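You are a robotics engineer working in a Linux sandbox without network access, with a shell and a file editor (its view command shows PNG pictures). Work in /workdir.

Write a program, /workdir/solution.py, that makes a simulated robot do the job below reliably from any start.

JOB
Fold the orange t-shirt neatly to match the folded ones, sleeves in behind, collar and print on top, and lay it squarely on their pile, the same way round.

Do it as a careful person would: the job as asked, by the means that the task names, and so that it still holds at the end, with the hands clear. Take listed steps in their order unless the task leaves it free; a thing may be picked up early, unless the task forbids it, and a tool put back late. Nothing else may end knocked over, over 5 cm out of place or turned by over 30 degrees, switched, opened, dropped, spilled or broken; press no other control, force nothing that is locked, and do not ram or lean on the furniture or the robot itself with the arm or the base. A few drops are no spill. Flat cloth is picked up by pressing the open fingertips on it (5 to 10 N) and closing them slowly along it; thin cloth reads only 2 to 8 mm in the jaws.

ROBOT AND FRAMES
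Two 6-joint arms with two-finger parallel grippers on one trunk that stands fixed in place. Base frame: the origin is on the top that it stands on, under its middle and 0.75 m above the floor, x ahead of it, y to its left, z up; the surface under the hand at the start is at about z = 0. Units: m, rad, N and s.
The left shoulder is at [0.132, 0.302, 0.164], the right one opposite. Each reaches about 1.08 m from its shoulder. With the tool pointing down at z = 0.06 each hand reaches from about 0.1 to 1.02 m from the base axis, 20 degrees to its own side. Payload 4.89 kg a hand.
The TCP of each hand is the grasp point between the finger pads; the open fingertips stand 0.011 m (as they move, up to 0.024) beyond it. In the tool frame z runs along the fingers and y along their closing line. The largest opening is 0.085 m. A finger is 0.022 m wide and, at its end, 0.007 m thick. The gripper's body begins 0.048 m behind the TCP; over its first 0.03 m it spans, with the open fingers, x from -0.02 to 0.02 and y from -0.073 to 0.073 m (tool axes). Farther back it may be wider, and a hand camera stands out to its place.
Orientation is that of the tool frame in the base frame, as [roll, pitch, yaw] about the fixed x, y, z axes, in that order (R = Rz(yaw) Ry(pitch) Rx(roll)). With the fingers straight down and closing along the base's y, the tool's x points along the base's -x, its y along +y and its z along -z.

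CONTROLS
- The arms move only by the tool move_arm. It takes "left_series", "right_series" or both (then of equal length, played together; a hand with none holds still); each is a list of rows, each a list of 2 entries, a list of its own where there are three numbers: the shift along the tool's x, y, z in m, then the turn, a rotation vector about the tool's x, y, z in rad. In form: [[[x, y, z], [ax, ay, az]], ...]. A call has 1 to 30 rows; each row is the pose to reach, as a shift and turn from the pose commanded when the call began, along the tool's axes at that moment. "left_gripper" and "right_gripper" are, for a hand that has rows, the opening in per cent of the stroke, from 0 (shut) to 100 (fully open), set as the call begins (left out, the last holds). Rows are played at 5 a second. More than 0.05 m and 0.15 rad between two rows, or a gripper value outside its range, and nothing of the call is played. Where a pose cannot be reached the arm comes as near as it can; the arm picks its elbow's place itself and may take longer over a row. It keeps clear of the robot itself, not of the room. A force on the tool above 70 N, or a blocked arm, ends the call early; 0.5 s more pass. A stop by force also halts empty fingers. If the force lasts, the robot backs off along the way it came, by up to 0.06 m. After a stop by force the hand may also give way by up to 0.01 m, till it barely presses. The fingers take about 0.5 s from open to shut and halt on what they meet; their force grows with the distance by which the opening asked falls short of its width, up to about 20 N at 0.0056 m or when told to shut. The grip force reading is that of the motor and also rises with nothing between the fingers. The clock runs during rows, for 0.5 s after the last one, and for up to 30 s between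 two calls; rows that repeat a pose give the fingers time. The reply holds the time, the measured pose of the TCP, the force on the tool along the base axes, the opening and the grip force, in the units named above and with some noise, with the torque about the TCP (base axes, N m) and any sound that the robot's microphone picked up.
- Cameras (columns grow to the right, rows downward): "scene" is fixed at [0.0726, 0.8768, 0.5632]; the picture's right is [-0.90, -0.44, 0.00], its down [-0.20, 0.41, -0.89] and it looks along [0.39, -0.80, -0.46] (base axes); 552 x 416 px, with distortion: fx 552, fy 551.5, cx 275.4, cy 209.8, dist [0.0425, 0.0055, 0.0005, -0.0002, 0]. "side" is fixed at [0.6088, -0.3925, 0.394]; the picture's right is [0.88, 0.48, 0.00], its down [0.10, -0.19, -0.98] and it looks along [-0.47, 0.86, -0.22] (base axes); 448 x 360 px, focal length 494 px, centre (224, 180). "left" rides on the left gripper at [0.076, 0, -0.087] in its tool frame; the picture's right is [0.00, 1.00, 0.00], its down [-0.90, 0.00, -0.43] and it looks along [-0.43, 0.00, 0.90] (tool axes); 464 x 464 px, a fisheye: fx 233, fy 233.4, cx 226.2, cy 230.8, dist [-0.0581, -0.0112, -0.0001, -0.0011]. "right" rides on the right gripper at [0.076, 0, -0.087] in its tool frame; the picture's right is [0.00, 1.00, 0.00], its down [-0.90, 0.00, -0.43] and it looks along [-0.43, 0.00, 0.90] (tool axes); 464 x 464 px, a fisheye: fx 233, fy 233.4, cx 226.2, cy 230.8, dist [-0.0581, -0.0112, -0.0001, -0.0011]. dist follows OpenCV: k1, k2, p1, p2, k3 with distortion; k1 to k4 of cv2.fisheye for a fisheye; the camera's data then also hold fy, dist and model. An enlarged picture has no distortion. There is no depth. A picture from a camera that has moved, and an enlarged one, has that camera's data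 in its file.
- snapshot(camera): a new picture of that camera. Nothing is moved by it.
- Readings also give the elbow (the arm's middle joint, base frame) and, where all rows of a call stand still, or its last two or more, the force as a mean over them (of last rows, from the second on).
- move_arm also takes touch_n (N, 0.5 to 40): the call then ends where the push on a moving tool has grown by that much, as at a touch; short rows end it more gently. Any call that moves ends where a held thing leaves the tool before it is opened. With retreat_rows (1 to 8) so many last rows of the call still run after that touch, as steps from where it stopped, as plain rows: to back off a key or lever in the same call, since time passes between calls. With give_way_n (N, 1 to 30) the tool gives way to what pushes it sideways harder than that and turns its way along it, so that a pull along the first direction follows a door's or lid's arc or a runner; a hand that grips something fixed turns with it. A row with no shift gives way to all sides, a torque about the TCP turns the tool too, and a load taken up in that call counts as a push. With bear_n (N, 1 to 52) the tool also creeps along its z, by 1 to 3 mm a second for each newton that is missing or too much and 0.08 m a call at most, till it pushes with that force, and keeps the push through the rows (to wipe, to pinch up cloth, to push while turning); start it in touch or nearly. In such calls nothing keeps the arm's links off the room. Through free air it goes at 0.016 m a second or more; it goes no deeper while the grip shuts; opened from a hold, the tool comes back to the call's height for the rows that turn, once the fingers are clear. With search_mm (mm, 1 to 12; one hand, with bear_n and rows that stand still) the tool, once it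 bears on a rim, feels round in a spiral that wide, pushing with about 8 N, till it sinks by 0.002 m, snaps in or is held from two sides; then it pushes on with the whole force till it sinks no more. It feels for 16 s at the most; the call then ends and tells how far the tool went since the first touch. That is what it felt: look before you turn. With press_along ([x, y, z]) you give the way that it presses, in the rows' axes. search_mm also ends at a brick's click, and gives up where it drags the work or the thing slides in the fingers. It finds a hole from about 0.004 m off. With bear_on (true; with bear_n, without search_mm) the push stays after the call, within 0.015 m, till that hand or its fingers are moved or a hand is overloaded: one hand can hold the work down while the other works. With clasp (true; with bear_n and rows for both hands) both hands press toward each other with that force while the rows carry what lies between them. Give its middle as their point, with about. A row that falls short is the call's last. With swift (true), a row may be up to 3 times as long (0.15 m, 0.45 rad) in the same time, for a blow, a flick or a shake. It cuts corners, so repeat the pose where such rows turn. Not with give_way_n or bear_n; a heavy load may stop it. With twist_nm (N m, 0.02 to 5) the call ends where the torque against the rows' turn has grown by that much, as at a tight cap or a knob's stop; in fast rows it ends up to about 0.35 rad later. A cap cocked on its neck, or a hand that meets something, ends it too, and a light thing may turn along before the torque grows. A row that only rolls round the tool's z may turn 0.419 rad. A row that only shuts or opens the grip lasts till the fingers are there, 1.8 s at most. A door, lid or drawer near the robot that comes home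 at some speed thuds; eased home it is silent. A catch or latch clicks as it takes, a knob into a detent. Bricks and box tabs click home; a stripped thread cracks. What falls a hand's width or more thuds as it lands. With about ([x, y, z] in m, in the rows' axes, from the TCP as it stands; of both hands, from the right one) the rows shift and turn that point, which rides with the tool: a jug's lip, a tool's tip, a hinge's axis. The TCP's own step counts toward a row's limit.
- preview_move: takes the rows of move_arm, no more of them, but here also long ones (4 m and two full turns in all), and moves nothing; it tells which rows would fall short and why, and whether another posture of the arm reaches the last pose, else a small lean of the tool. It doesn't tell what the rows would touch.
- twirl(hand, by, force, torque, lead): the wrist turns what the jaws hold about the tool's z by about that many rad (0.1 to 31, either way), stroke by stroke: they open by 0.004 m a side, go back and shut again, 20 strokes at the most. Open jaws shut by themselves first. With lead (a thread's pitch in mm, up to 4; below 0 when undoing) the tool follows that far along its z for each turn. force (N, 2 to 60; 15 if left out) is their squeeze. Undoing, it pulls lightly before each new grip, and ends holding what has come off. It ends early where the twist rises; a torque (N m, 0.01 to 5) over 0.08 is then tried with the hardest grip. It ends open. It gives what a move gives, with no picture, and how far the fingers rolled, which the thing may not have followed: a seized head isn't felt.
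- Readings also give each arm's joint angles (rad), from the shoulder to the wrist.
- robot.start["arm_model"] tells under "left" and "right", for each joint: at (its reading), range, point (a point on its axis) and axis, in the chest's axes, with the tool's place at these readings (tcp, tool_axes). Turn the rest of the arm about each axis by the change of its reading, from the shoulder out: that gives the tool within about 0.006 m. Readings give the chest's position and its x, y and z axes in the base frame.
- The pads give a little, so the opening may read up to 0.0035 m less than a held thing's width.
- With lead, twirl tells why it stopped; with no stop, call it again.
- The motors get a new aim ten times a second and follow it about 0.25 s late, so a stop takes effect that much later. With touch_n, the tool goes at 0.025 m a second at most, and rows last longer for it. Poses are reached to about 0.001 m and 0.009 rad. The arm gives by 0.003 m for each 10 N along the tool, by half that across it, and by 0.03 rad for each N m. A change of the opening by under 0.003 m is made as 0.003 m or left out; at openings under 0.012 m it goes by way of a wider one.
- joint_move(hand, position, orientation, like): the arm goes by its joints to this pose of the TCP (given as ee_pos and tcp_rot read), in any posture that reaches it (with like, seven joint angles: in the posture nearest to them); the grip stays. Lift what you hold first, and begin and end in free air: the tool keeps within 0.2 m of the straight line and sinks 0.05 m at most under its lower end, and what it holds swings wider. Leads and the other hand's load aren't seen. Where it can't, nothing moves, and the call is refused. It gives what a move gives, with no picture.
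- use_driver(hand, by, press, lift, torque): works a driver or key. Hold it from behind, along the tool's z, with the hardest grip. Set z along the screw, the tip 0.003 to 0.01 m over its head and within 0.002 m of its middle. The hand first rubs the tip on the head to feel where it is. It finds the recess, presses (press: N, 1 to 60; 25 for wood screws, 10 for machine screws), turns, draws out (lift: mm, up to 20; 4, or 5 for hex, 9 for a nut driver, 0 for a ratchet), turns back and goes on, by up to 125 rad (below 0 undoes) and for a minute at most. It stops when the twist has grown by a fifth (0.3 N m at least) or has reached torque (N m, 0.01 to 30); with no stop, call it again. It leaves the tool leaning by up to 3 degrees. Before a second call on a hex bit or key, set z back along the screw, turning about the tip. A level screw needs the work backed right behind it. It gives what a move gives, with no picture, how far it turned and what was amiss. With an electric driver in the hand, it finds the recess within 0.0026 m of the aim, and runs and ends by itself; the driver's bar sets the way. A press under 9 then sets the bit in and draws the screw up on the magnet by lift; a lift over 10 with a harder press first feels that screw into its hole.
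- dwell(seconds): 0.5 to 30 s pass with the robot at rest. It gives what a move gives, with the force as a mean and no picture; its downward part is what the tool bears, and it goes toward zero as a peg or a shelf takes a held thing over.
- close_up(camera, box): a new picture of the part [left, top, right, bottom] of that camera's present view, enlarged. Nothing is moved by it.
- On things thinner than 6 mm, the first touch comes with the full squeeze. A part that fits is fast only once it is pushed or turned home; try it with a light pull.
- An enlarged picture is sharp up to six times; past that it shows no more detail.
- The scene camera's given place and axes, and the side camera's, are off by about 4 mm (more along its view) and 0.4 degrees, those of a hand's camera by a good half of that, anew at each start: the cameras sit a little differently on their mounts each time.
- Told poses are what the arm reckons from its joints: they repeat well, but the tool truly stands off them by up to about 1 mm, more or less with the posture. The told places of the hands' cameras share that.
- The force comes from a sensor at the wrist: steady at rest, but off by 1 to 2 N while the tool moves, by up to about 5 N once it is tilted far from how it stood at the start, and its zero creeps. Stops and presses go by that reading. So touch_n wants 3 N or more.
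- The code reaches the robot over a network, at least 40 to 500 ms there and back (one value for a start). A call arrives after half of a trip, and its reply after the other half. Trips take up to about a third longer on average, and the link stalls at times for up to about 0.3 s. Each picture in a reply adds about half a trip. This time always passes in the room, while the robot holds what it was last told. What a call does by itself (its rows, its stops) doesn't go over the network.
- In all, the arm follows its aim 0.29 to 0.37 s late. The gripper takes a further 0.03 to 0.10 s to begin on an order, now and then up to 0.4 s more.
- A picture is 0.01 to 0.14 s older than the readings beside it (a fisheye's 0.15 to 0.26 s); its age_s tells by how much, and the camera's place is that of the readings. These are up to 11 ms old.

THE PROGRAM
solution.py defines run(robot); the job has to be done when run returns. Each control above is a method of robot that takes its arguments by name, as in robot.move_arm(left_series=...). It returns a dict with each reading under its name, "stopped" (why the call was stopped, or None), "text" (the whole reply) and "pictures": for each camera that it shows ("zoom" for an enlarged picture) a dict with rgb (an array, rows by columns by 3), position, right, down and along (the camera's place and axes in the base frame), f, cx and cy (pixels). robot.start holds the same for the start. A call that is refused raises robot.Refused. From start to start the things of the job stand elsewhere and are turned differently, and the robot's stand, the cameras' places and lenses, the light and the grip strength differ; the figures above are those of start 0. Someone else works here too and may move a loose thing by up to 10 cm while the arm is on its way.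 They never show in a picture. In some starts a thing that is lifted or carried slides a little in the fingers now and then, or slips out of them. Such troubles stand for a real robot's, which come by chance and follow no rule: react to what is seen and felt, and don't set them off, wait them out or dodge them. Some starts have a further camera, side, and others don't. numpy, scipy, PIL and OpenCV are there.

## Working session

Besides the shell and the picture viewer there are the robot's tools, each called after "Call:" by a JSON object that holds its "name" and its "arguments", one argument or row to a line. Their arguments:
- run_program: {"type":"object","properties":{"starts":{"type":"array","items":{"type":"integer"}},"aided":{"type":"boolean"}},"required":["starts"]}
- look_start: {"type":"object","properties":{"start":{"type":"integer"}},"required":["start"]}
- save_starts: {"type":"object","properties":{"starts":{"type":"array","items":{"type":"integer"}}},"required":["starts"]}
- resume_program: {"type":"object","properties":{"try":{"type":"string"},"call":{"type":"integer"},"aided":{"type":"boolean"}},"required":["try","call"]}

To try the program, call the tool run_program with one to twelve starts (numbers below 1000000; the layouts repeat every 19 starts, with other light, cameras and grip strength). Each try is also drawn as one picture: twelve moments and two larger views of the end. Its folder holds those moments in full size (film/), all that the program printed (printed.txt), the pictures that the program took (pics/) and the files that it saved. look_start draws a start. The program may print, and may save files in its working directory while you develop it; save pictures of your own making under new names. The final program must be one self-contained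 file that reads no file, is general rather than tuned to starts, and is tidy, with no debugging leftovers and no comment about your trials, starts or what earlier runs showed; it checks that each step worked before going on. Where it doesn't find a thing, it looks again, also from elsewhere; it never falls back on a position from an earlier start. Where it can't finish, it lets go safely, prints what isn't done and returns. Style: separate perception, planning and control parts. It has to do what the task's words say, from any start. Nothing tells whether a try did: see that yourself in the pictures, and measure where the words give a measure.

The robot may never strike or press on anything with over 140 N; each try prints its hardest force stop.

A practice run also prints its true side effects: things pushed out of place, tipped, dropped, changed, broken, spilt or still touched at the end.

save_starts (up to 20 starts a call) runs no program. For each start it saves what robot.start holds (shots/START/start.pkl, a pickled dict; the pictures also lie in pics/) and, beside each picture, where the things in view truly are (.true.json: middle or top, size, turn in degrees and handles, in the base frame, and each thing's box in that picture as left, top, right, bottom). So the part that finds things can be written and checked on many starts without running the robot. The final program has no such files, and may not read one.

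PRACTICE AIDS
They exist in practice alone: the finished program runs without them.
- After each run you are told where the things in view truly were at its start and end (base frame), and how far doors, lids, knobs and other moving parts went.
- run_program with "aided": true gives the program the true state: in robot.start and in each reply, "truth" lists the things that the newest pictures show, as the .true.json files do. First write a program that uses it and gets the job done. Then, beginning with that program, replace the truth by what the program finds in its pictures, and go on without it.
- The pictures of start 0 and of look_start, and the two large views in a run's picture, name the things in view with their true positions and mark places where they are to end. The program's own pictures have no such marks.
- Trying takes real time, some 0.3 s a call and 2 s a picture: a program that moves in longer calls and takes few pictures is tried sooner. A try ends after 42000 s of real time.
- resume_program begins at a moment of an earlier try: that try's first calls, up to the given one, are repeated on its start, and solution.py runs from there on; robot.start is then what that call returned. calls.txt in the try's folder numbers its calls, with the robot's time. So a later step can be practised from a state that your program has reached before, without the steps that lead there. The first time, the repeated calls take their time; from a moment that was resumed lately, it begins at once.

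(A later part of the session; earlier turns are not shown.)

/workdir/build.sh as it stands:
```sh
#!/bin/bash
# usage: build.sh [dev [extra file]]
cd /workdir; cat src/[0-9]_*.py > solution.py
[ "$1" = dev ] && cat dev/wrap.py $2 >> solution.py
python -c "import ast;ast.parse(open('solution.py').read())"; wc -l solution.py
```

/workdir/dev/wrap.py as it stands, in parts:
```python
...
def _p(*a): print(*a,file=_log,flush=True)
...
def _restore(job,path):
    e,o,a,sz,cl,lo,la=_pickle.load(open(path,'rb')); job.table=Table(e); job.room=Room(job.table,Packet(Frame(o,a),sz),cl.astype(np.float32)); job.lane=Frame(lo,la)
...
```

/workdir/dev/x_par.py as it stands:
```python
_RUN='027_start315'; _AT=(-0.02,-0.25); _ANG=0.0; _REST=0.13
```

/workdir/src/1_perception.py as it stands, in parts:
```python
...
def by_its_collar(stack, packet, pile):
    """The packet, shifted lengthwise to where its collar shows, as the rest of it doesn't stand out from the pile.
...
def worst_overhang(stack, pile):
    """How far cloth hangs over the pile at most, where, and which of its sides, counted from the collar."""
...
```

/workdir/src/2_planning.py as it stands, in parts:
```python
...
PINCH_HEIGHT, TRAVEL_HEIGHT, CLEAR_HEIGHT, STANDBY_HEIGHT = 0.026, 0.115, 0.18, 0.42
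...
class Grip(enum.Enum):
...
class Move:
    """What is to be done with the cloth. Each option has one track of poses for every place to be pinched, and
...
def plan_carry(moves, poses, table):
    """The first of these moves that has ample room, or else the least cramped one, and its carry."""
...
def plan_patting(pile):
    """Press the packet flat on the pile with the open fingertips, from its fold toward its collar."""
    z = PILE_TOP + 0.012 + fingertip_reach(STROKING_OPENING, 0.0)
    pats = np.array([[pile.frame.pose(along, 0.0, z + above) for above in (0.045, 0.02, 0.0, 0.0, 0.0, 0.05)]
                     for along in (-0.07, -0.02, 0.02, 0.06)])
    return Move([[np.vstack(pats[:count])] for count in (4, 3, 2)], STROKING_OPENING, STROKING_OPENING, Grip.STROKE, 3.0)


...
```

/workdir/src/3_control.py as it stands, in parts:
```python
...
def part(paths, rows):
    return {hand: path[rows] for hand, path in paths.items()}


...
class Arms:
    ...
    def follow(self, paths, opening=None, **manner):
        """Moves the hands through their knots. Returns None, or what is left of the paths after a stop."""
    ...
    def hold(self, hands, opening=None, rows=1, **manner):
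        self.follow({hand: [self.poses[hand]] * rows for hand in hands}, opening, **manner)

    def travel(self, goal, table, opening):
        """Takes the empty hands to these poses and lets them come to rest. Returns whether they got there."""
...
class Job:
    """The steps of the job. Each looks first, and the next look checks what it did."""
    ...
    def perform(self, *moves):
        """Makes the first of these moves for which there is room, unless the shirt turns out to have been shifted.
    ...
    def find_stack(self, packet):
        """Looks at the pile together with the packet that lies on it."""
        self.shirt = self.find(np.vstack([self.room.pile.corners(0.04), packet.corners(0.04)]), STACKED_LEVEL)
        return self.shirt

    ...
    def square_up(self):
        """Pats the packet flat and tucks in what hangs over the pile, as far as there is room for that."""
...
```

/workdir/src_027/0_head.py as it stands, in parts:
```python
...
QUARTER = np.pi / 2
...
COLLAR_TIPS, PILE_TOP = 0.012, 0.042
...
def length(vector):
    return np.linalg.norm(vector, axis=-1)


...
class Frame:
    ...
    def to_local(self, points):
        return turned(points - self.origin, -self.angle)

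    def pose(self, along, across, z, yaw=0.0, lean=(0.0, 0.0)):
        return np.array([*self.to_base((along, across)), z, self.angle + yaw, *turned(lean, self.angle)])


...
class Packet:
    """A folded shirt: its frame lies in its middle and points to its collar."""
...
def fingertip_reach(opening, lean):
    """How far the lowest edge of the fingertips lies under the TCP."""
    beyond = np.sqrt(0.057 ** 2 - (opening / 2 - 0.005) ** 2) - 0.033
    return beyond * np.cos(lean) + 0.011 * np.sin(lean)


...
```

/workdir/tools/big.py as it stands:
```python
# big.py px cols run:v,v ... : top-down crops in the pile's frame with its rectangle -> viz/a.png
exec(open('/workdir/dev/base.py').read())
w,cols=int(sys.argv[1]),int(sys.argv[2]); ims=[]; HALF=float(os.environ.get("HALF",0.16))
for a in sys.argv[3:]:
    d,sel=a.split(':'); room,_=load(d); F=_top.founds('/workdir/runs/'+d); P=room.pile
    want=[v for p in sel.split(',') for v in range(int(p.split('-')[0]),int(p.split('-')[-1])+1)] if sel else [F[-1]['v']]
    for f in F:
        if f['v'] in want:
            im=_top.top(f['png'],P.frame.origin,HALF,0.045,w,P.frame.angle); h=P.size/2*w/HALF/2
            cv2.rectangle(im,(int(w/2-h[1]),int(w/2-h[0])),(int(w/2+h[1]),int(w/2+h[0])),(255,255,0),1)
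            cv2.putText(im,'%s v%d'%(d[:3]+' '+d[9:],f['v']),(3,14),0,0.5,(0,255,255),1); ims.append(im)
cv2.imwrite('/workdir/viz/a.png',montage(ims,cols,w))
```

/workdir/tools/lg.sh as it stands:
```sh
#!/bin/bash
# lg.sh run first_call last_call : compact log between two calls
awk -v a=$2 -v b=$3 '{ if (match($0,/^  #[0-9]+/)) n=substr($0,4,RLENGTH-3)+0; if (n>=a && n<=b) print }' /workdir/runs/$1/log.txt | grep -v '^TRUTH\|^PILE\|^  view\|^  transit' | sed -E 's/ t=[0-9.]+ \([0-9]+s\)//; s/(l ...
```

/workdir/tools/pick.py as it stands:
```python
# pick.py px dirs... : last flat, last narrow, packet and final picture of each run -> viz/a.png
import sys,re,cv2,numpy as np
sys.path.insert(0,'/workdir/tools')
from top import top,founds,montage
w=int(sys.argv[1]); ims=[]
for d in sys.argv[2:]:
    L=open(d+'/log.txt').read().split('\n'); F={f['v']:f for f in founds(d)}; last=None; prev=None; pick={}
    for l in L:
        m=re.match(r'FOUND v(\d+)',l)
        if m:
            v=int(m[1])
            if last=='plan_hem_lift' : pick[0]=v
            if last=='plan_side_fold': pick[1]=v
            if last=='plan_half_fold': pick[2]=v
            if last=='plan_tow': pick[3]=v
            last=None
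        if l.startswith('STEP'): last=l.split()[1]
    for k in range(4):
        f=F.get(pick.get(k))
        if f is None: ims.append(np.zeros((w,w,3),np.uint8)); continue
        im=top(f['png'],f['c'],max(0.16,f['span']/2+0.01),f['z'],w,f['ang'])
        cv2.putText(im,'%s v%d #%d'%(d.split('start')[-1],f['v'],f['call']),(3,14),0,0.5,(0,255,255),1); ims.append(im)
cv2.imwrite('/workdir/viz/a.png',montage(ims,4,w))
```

View /workdir/viz/a.png

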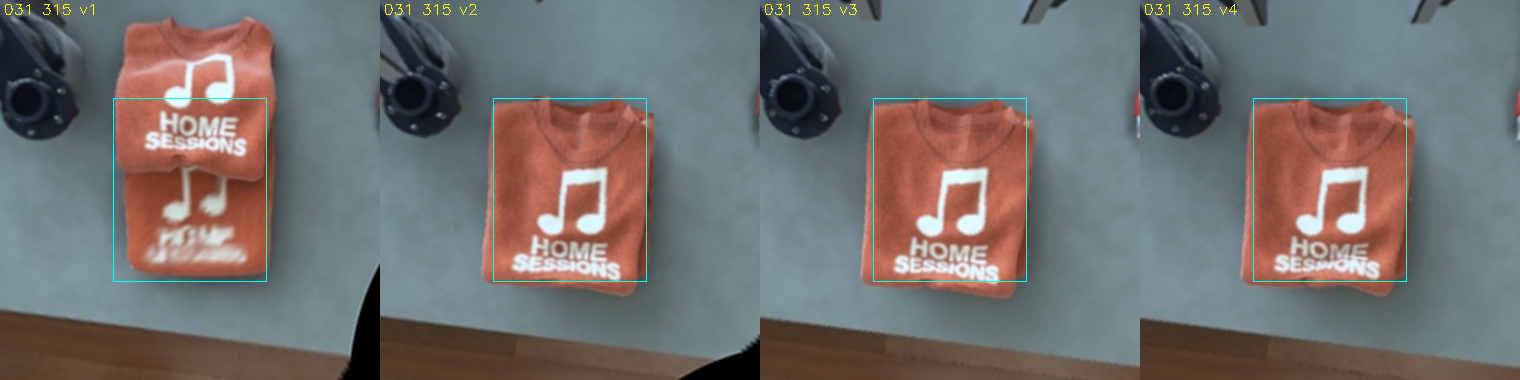

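```bash
cd /workdir; cat > dev/x65.py <<'E'
def _resume(robot):
    job=Job(robot); _restore(job,'/workdir/runs/027_start304/room.pkl'); P=job.room.pile
    packet=Packet(P.frame,np.array([0.208,0.187]))
    packet=by_its_collar(job.find_stack(packet),packet,P); x=P.frame.to_local(packet.frame.origin)[0]-0.104+0.012
    tr=np.array([P.frame.pose(x-dx,0,z,QUARTER) for dx,z in ((0,PINCH_HEIGHT+PILE_TOP),(0.004,0.08),(0.008,0.085))])
    m=Move([[tr]],0.05,0.05,Grip.FEEL); m.name='nudge'; job.perform(m)
    by_its_collar(job.find_stack(packet),packet,P); worst_overhang(job.shirt,P)
    try: job.square_up()
    except Trouble as e: print('Not done',e); _p('TROUBLE',e)
E
./build.sh dev "dev/x65.py"
```

```text
1584 solution.py
```

Call:
{"name": "resume_program", "arguments": {
  "try": "027_start304",
  "call": 82,
  "aided": true
}}

```text
start 304: the program ran to its end; ended at 238 s after 17 calls; force stops 0; side effects: none; picture: runs/032_start304/film.png
truly, at the start (base frame, m): orange t-shirt middle [0.285, 0.34, 0.034], its own corners (two of the hem, then the upper outer ends) [[0.365, 0.335, 0.001], [0.293, 0.332, 0.001], [0.243, 0.441, 0.001], [0.331, 0.273, 0.001]], the middle of its top edge [0.206, 0.361, 0.01], 18% lying open; window handle middle [0.779, 0.006, 0.377], turned to 0.0 degrees (shut 0.0, open 90.0)
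truly, at the end (base frame, m): orange t-shirt middle [0.107, -0.23, 0.054], its own corners (two of the hem, then the upper outer ends) [[0.242, -0.236, 0.054], [0.199, -0.311, 0.053], [0.097, -0.276, 0.051], [0.054, -0.229, 0.053]], the middle of its top edge [0.176, -0.263, 0.047], 27% lying open; folded orange t-shirt middle [0.115, -0.224, 0.031], turned -111.0 degrees; folded orange t-shirt middle [0.121, -0.223, 0.01], turned -112.0 degrees; red plug middle [0.212, -0.441, 0.007], turned 90.0 degrees
truly, parts that move: window handle turns from 0 (shut) to 90 (open) degrees: 0 at the start, 0 to 0 on the way, 0 at the end
424 s real, t=238
```

```bash
cd /workdir; export OMP_NUM_THREADS=1 OPENBLAS_NUM_THREADS=1; tools/lg.sh 032_start304 1 52 150 | grep -v "view\|FOUND\|PILE {\|g=58.8 l"; python tools/big.py 380 4 032_start304:1-3 027_start304:
```

```text
ONPILE [0.02,0.0]
STEP nudge after #2 t=191
CARRY cost 0.0 gap 0.042 cpu 0.0 l [0.046,-0.202] yaw -110 lean [0.0,0.0]
 #5 n=4 g=58.8 touch_n=4.0 l [0.047,-0.203,0.073] o=0.0500 F=[-0.7,0.8,2.2] STOP stopped in row 3 (left hand): the force on the tool changed by as muc
 #6 n=7 bear_n=6.0 l [0.047,-0.203,0.072] o=0.0500 F=[-1.1,0.5,6.0] 
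 #7 n=4 g=0.0 bear_n=6.0 l [0.048,-0.202,0.071] o=0.0056 F=[0.6,-0.2,4.9] 
 #8 n=2 l [0.037,-0.199,0.083] o=0.0052 F=[-0.2,-0.6,-0.6] 
 #10 n=3 l [0.019,-0.192,0.182] o=0.0496 F=[-0.5,0.2,-0.6] 
ONPILE [0.014,0.0]
OVER 0.018 side 3 at [0.101,-0.108]
STEP plan_patting after #12 t=219
CARRY cost 0.0 gap 0.058 cpu 0.3 l [0.048,-0.203] yaw -20 lean [0.0,0.0]
 #13 n=16 g=70.6 l [0.047,-0.203,0.205] o=0.0604 F=[-0.5,0.7,0.1] r [-0.086,-0.52,0.417] o=0.0600 F=[-0.3,0.6,-0.1] 
 #14 n=30 l [0.17,-0.247,0.12] o=0.0604 F=[-0.9,0.4,-1.1] 
 #15 n=3 l [0.189,-0.247,0.22] o=0.0604 F=[-0.6,0.2,-0.9] 
OVER 0.017 side 0 at [0.134,0.047]
CALLS 17
```

View /workdir/viz/a.png

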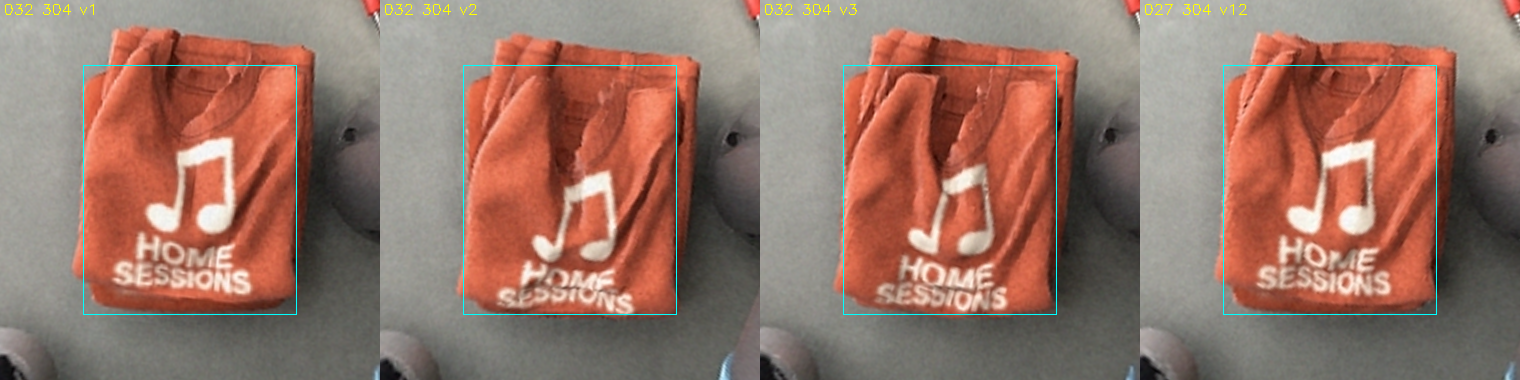

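```bash
cd /workdir; export OMP_NUM_THREADS=1 OPENBLAS_NUM_THREADS=1; HALF=0.14 python tools/big.py 260 6 027_start305:10,11 027_start307:11,12 027_start308:11,12 027_start310:11,12 027_start311:10,11 027_start312:11,12 027_start313:10,11 027_start316:10,11 027_start321:10,11; for d in runs/027_*; do echo -n "$(basename $d | cut -c10-): "; grep -o "top 0.[0-9]*$" $d/log.txt | tail -n +8 | sed 's/top //' | tr '\n' ' '; echo; done
```

```text
304: 0.047 0.047 0.082 0.077 0.077 
305: 0.039 0.039 0.082 0.082 
307: 0.038 0.038 0.038 0.084 0.08 
308: 0.04 0.04 0.038 0.079 0.078 
310: 0.045 0.045 0.043 0.081 0.081 
311: 0.049 0.049 0.086 0.078 
312: 0.041 0.041 0.041 0.082 0.079 
313: 0.04 0.04 0.08 0.077 
315: 0.037 0.037 0.039 0.08 0.078 
316: 0.039 0.039 0.081 0.076 
319: 0.039 0.039 0.038 0.093 0.093 
321: 0.037 0.037 0.078 0.075 
```

View /workdir/viz/a.png

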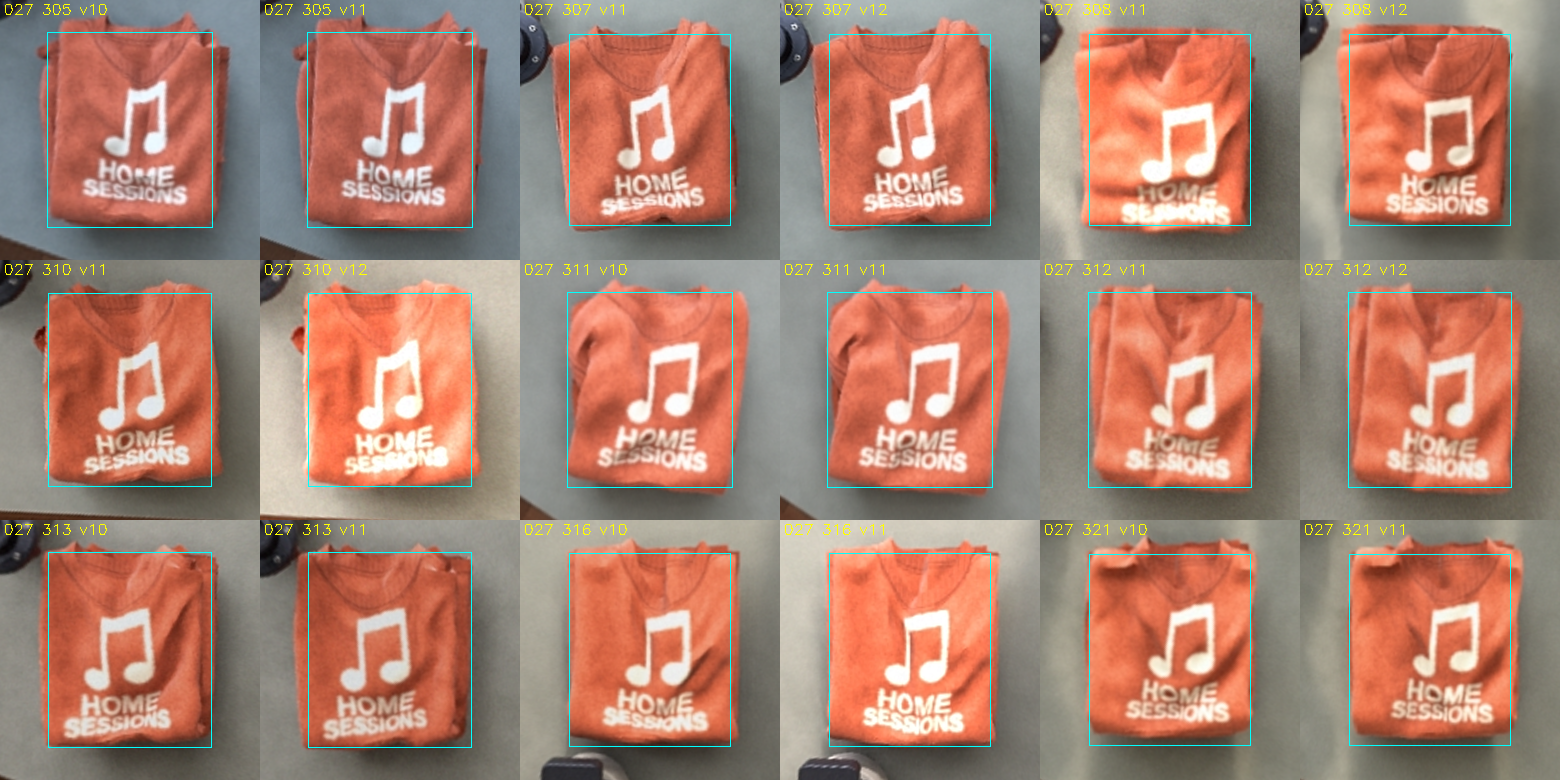

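```bash
cd /workdir; cat > dev/x66.py <<'E'
def _resume(robot):
    job=Job(robot); _restore(job,'/workdir/runs/%s/room.pkl'%_RUN); P=job.room.pile; a=job.arms
    m,c=plan_carry([plan_patting(P)],a.poses,job.table); a.travel(part(c.paths,0)|c.standby,job.table,_O0)
    for h,p in c.paths.items():
        for k in _K:
            q=p[1+6*k+2].copy(); q[2]=PILE_TOP+_Z+fingertip_reach(_O0,length(q[4:]))
            a.follow({h:[q+(0,0,0.05,0,0,0),q+(0,0,0.03,0,0,0),q+(0,0,0.012,0,0,0),q,q]},_O0); a.hold([h],_O1,rows=2); a.follow({h:[q+(0,0,0.05,0,0,0)]})
        a.follow({h:p[-1:]})
    worst_overhang(job.find_stack(P),P)
E
echo "_RUN='027_start304'; _O0=0.02; _O1=0.07; _Z=0.014; _K=(0,1,2,3)" > dev/x_par.py; ./build.sh dev "dev/x66.py dev/x_par.py"; for s in 305 312 316; do grep "STEP plan_patting" runs/027_start$s/log.txt; done
```

```text
1585 solution.py
STEP plan_patting after #82 t=232
STEP plan_patting after #92 t=243
STEP plan_patting after #83 t=221
```

Call:
{"name": "resume_program", "arguments": {
  "try": "027_start304",
  "call": 82,
  "aided": true
}}

```text
start 304: the program ran to its end; ended at 218 s after 16 calls; force stops 0; side effects: none; picture: runs/033_start304/film.png
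truly, at the start (base frame, m): orange t-shirt middle [0.285, 0.34, 0.034], its own corners (two of the hem, then the upper outer ends) [[0.365, 0.335, 0.001], [0.293, 0.332, 0.001], [0.243, 0.441, 0.001], [0.331, 0.273, 0.001]], the middle of its top edge [0.206, 0.361, 0.01], 18% lying open; window handle middle [0.779, 0.006, 0.377], turned to 0.0 degrees (shut 0.0, open 90.0)
truly, at the end (base frame, m): orange t-shirt middle [0.114, -0.236, 0.055], its own corners (two of the hem, then the upper outer ends) [[0.245, -0.238, 0.047], [0.204, -0.314, 0.051], [0.105, -0.28, 0.051], [0.059, -0.233, 0.054]], the middle of its top edge [0.195, -0.276, 0.056], 27% lying open; folded orange t-shirt middle [0.115, -0.224, 0.031], turned -111.0 degrees; folded orange t-shirt middle [0.121, -0.223, 0.01], turned -112.0 degrees; red plug middle [0.212, -0.441, 0.007], turned 90.0 degrees; red plug middle [0.212, -0.483, 0.007], turned 90.0 degrees
truly, parts that move: window handle turns from 0 (shut) to 90 (open) degrees: 0 at the start, 0 to 0 on the way, 0 at the end
259 s real, t=218
```

```bash
cd /workdir; export OMP_NUM_THREADS=1 OPENBLAS_NUM_THREADS=1; tools/lg.sh 033_start304 2 14 120 | grep -v "view\|FOUND\|PILE {\|g=58.8 l"; grep -o "top 0.[0-9]*$" runs/033_start304/log.txt; python tools/big.py 380 3 027_start304:10,11 033_start304:
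```

```text
 #2 n=6 g=23.5 l [0.049,-0.202,0.08] o=0.0196 F=[-0.5,-0.1,0.3] 
 #3 n=2 g=82.4 l [0.049,-0.202,0.08] o=0.0712 F=[-0.4,0.0,0.2] 
 #4 n=2 l [0.049,-0.203,0.13] o=0.0704 F=[-0.8,0.3,-0.8] 
 #5 n=6 g=23.5 l [0.096,-0.219,0.081] o=0.0200 F=[-0.4,0.7,1.3] 
 #6 n=2 g=82.4 l [0.096,-0.219,0.08] o=0.0704 F=[0.0,0.9,0.5] 
 #7 n=2 l [0.096,-0.22,0.13] o=0.0704 F=[-0.6,0.0,-0.2] 
 #8 n=5 g=23.5 l [0.134,-0.233,0.08] o=0.0200 F=[-0.4,0.7,0.4] 
 #9 n=2 g=82.4 l [0.134,-0.233,0.08] o=0.0704 F=[-0.3,0.7,0.1] 
 #10 n=2 l [0.134,-0.233,0.13] o=0.0704 F=[-0.6,0.3,-0.8] 
 #11 n=5 g=23.5 l [0.171,-0.247,0.08] o=0.0196 F=[-0.4,0.4,0.4] 
 #12 n=2 g=82.4 l [0.171,-0.247,0.08] o=0.0708 F=[-0.3,0.3,0.7] 
 #13 n=2 l [0.172,-0.247,0.13] o=0.0708 F=[-1.0,0.0,-0.5] 
 #14 n=3 l [0.191,-0.247,0.223] o=0.0708 F=[-0.8,0.5,-0.6] 
top 0.079
```

View /workdir/viz/a.png

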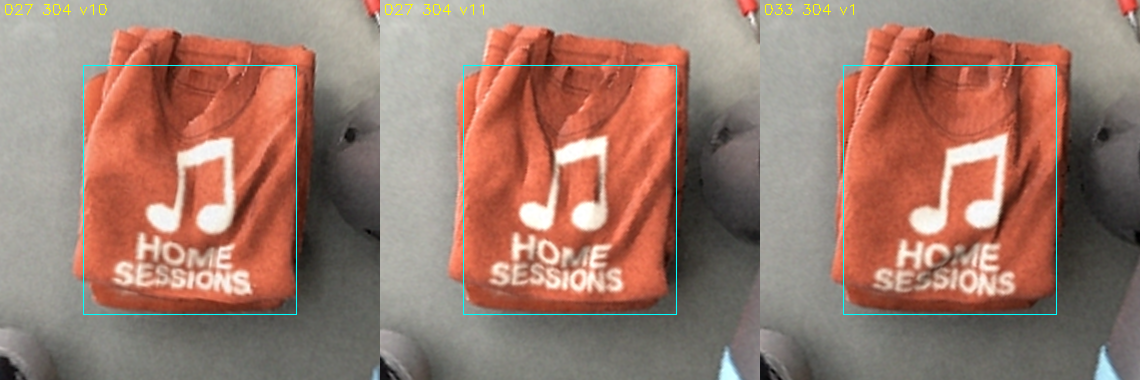

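```bash
cd /workdir; echo "_RUN='027_start312'; _O0=0.015; _O1=0.085; _Z=0.013; _K=(0,1,2,3)" > dev/x_par.py; ./build.sh dev "dev/x66.py dev/x_par.py"
```

```text
1585 solution.py
```

Call:
{"name": "resume_program", "arguments": {
  "try": "027_start312",
  "call": 92,
  "aided": true
}}

```text
start 312: the program ran to its end; ended at 273 s after 16 calls; force stops 0; side effects: none; picture: runs/034_start312/film.png
truly, at the start (base frame, m): orange t-shirt middle [0.34, 0.191, 0.034], its own corners (two of the hem, then the upper outer ends) [[0.389, 0.128, 0.001], [0.34, 0.18, 0.001], [0.389, 0.289, 0.001], [0.32, 0.112, 0.001]], the middle of its top edge [0.304, 0.265, 0.009], 18% lying open; window handle middle [0.414, -0.405, 0.377], turned to 0.0 degrees (shut 0.0, open 90.0)
truly, at the end (base frame, m): orange t-shirt middle [-0.213, -0.096, 0.055], its own corners (two of the hem, then the upper outer ends) [[-0.107, -0.141, 0.054], [-0.155, -0.178, 0.054], [-0.261, -0.139, 0.052], [-0.216, -0.117, 0.053]], the middle of its top edge [-0.149, -0.168, 0.055], 26% lying open; folded orange t-shirt middle [-0.206, -0.097, 0.031], turned -134.0 degrees; folded orange t-shirt middle [-0.198, -0.102, 0.01], turned -135.0 degrees; red plug middle [-0.304, -0.32, 0.007], turned 45.0 degrees; red plug middle [-0.333, -0.35, 0.007], turned 45.0 degrees; red patch lead middle [-0.227, -0.427, 0.003]; green plug middle [-0.362, -0.379, 0.007], turned 45.0 degrees
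truly, parts that move: window handle turns from 0 (shut) to 90 (open) degrees: 0 at the start, 0 to 0 on the way, 0 at the end; window sash turns from 0 (shut) to 80 (open) degrees: 0 at the start, 0 to 0 on the way, 0 at the end; synthesizer tune knob turns from 0 (shut) to 270 (open) degrees: 135 at the start, 135 to 135 on the way, 135 at the end; synthesizer speed knob turns from 0 (shut) to 270 (open) degrees: 135 at the start, 135 to 135 on the way, 135 at the end; synthesizer decay knob turns from 0 (shut) to 270 (open) degrees: 135 at the start, 135 to 135 on the way, 135 at the end
390 s real, t=272
```

```bash
cd /workdir; echo "_RUN='027_start305'; _O0=0.015; _O1=0.085; _Z=0.013; _K=(0,1,2,3)" > dev/x_par.py; ./build.sh dev "dev/x66.py dev/x_par.py"
```

```text
1585 solution.py
```

Call:
{"name": "resume_program", "arguments": {
  "try": "027_start305",
  "call": 82,
  "aided": true
}}

```text
start 305: the program ran to its end; ended at 262 s after 16 calls; force stops 0; side effects: none; picture: runs/035_start305/film.png
truly, at the start (base frame, m): orange t-shirt middle [0.376, 0.096, 0.034], its own corners (two of the hem, then the upper outer ends) [[0.44, 0.049, 0.001], [0.378, 0.085, 0.001], [0.396, 0.204, 0.001], [0.378, 0.015, 0.001]], the middle of its top edge [0.32, 0.157, 0.01], 18% lying open
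truly, at the end (base frame, m): orange t-shirt middle [-0.263, -0.063, 0.054], its own corners (two of the hem, then the upper outer ends) [[-0.141, -0.038, 0.051], [-0.197, -0.134, 0.054], [-0.319, -0.122, 0.05], [-0.256, -0.036, 0.047]], the middle of its top edge [-0.168, -0.117, 0.047], 28% lying open; folded orange t-shirt middle [-0.261, -0.06, 0.031], turned -117.0 degrees; folded orange t-shirt middle [-0.251, -0.061, 0.01], turned -118.0 degrees; red plug middle [-0.304, -0.32, 0.007], turned 45.0 degrees; red plug middle [-0.333, -0.35, 0.007], turned 45.0 degrees; green plug middle [-0.362, -0.379, 0.007], turned 45.0 degrees; red patch lead middle [-0.227, -0.427, 0.003]
truly, parts that move: window handle turns from 0 (shut) to 90 (open) degrees: 0 at the start, 0 to 0 on the way, 0 at the end; window sash turns from 0 (shut) to 80 (open) degrees: 0 at the start, 0 to 0 on the way, 0 at the end
267 s real, t=262
```

```bash
cd /workdir; export OMP_NUM_THREADS=1 OPENBLAS_NUM_THREADS=1; for r in 034_start312 035_start305; do grep "gripper=17.6\|gripper=100" runs/$r/log.txt | grep -o "F=\[[^]]*\]" | tr '\n' ' '; grep -o "top 0.[0-9]*$\|OVER.*" runs/$r/log.txt | tr '\n' ' '; echo; done; HALF=0.14 python tools/big.py 340 3 027_start312:11,12 034_start312: 027_start305:10,11 035_start305:
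```

```text
F=[0.6, -0.6, 0.2] F=[0.1, -0.2, -0.5] F=[-0.4, -0.3, -0.5] F=[-0.7, -0.3, -0.5] F=[-0.1, -0.5, 1.0] F=[-0.2, -0.9, -0.1] F=[-0.4, -0.2, 1.3] F=[-0.2, -0.3, -0.3] F=[-0.5, -0.5, -0.2] F=[-0.5, -0.8, -0.1] top 0.08 OVER 0.008 side 3 at [0.083, -0.096] 
F=[0.6, -0.6, -0.5] F=[-1.8, -0.6, 0.3] F=[-1.2, 0.0, 0.0] F=[-1.1, -0.1, 0.0] F=[-0.1, 0.6, 0.7] F=[-0.3, 0.6, 0.5] F=[-0.8, -0.7, -0.1] F=[-0.7, -1.0, -0.1] F=[-1.0, 0.1, 0.0] F=[-0.8, 0.0, -0.1] top 0.081 OVER 0.013 side 3 at [0.084, -0.102] 
```

View /workdir/viz/a.png

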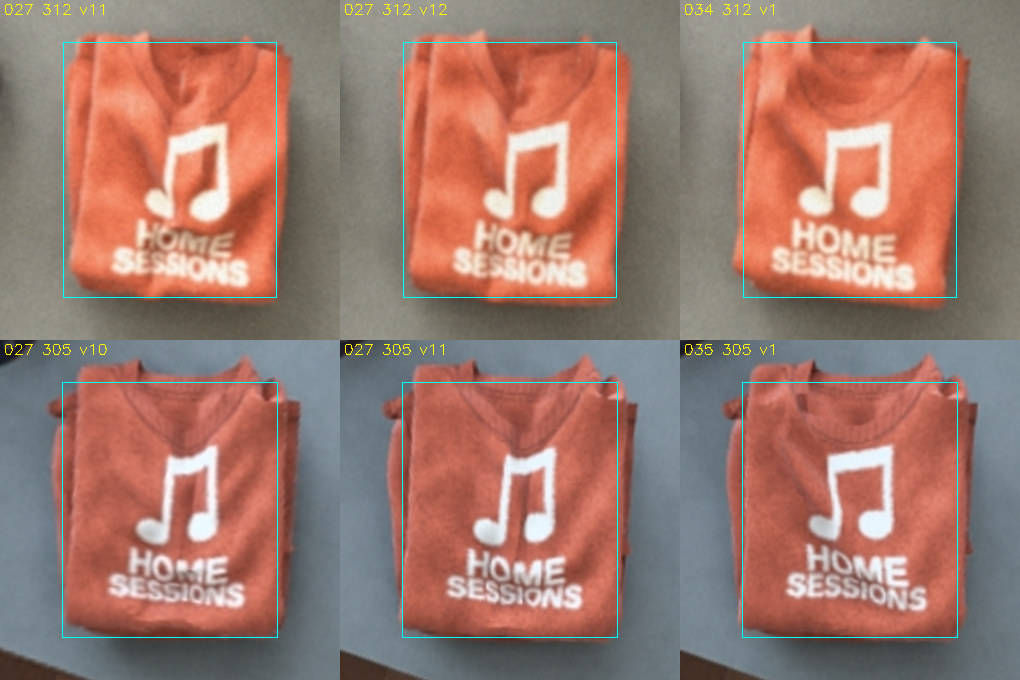

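```bash
cd /workdir; export OMP_NUM_THREADS=1 OPENBLAS_NUM_THREADS=1; python tools/pick.py 340 runs/027_start305 runs/027_start310 runs/027_start313
```

```text
(no output)
```

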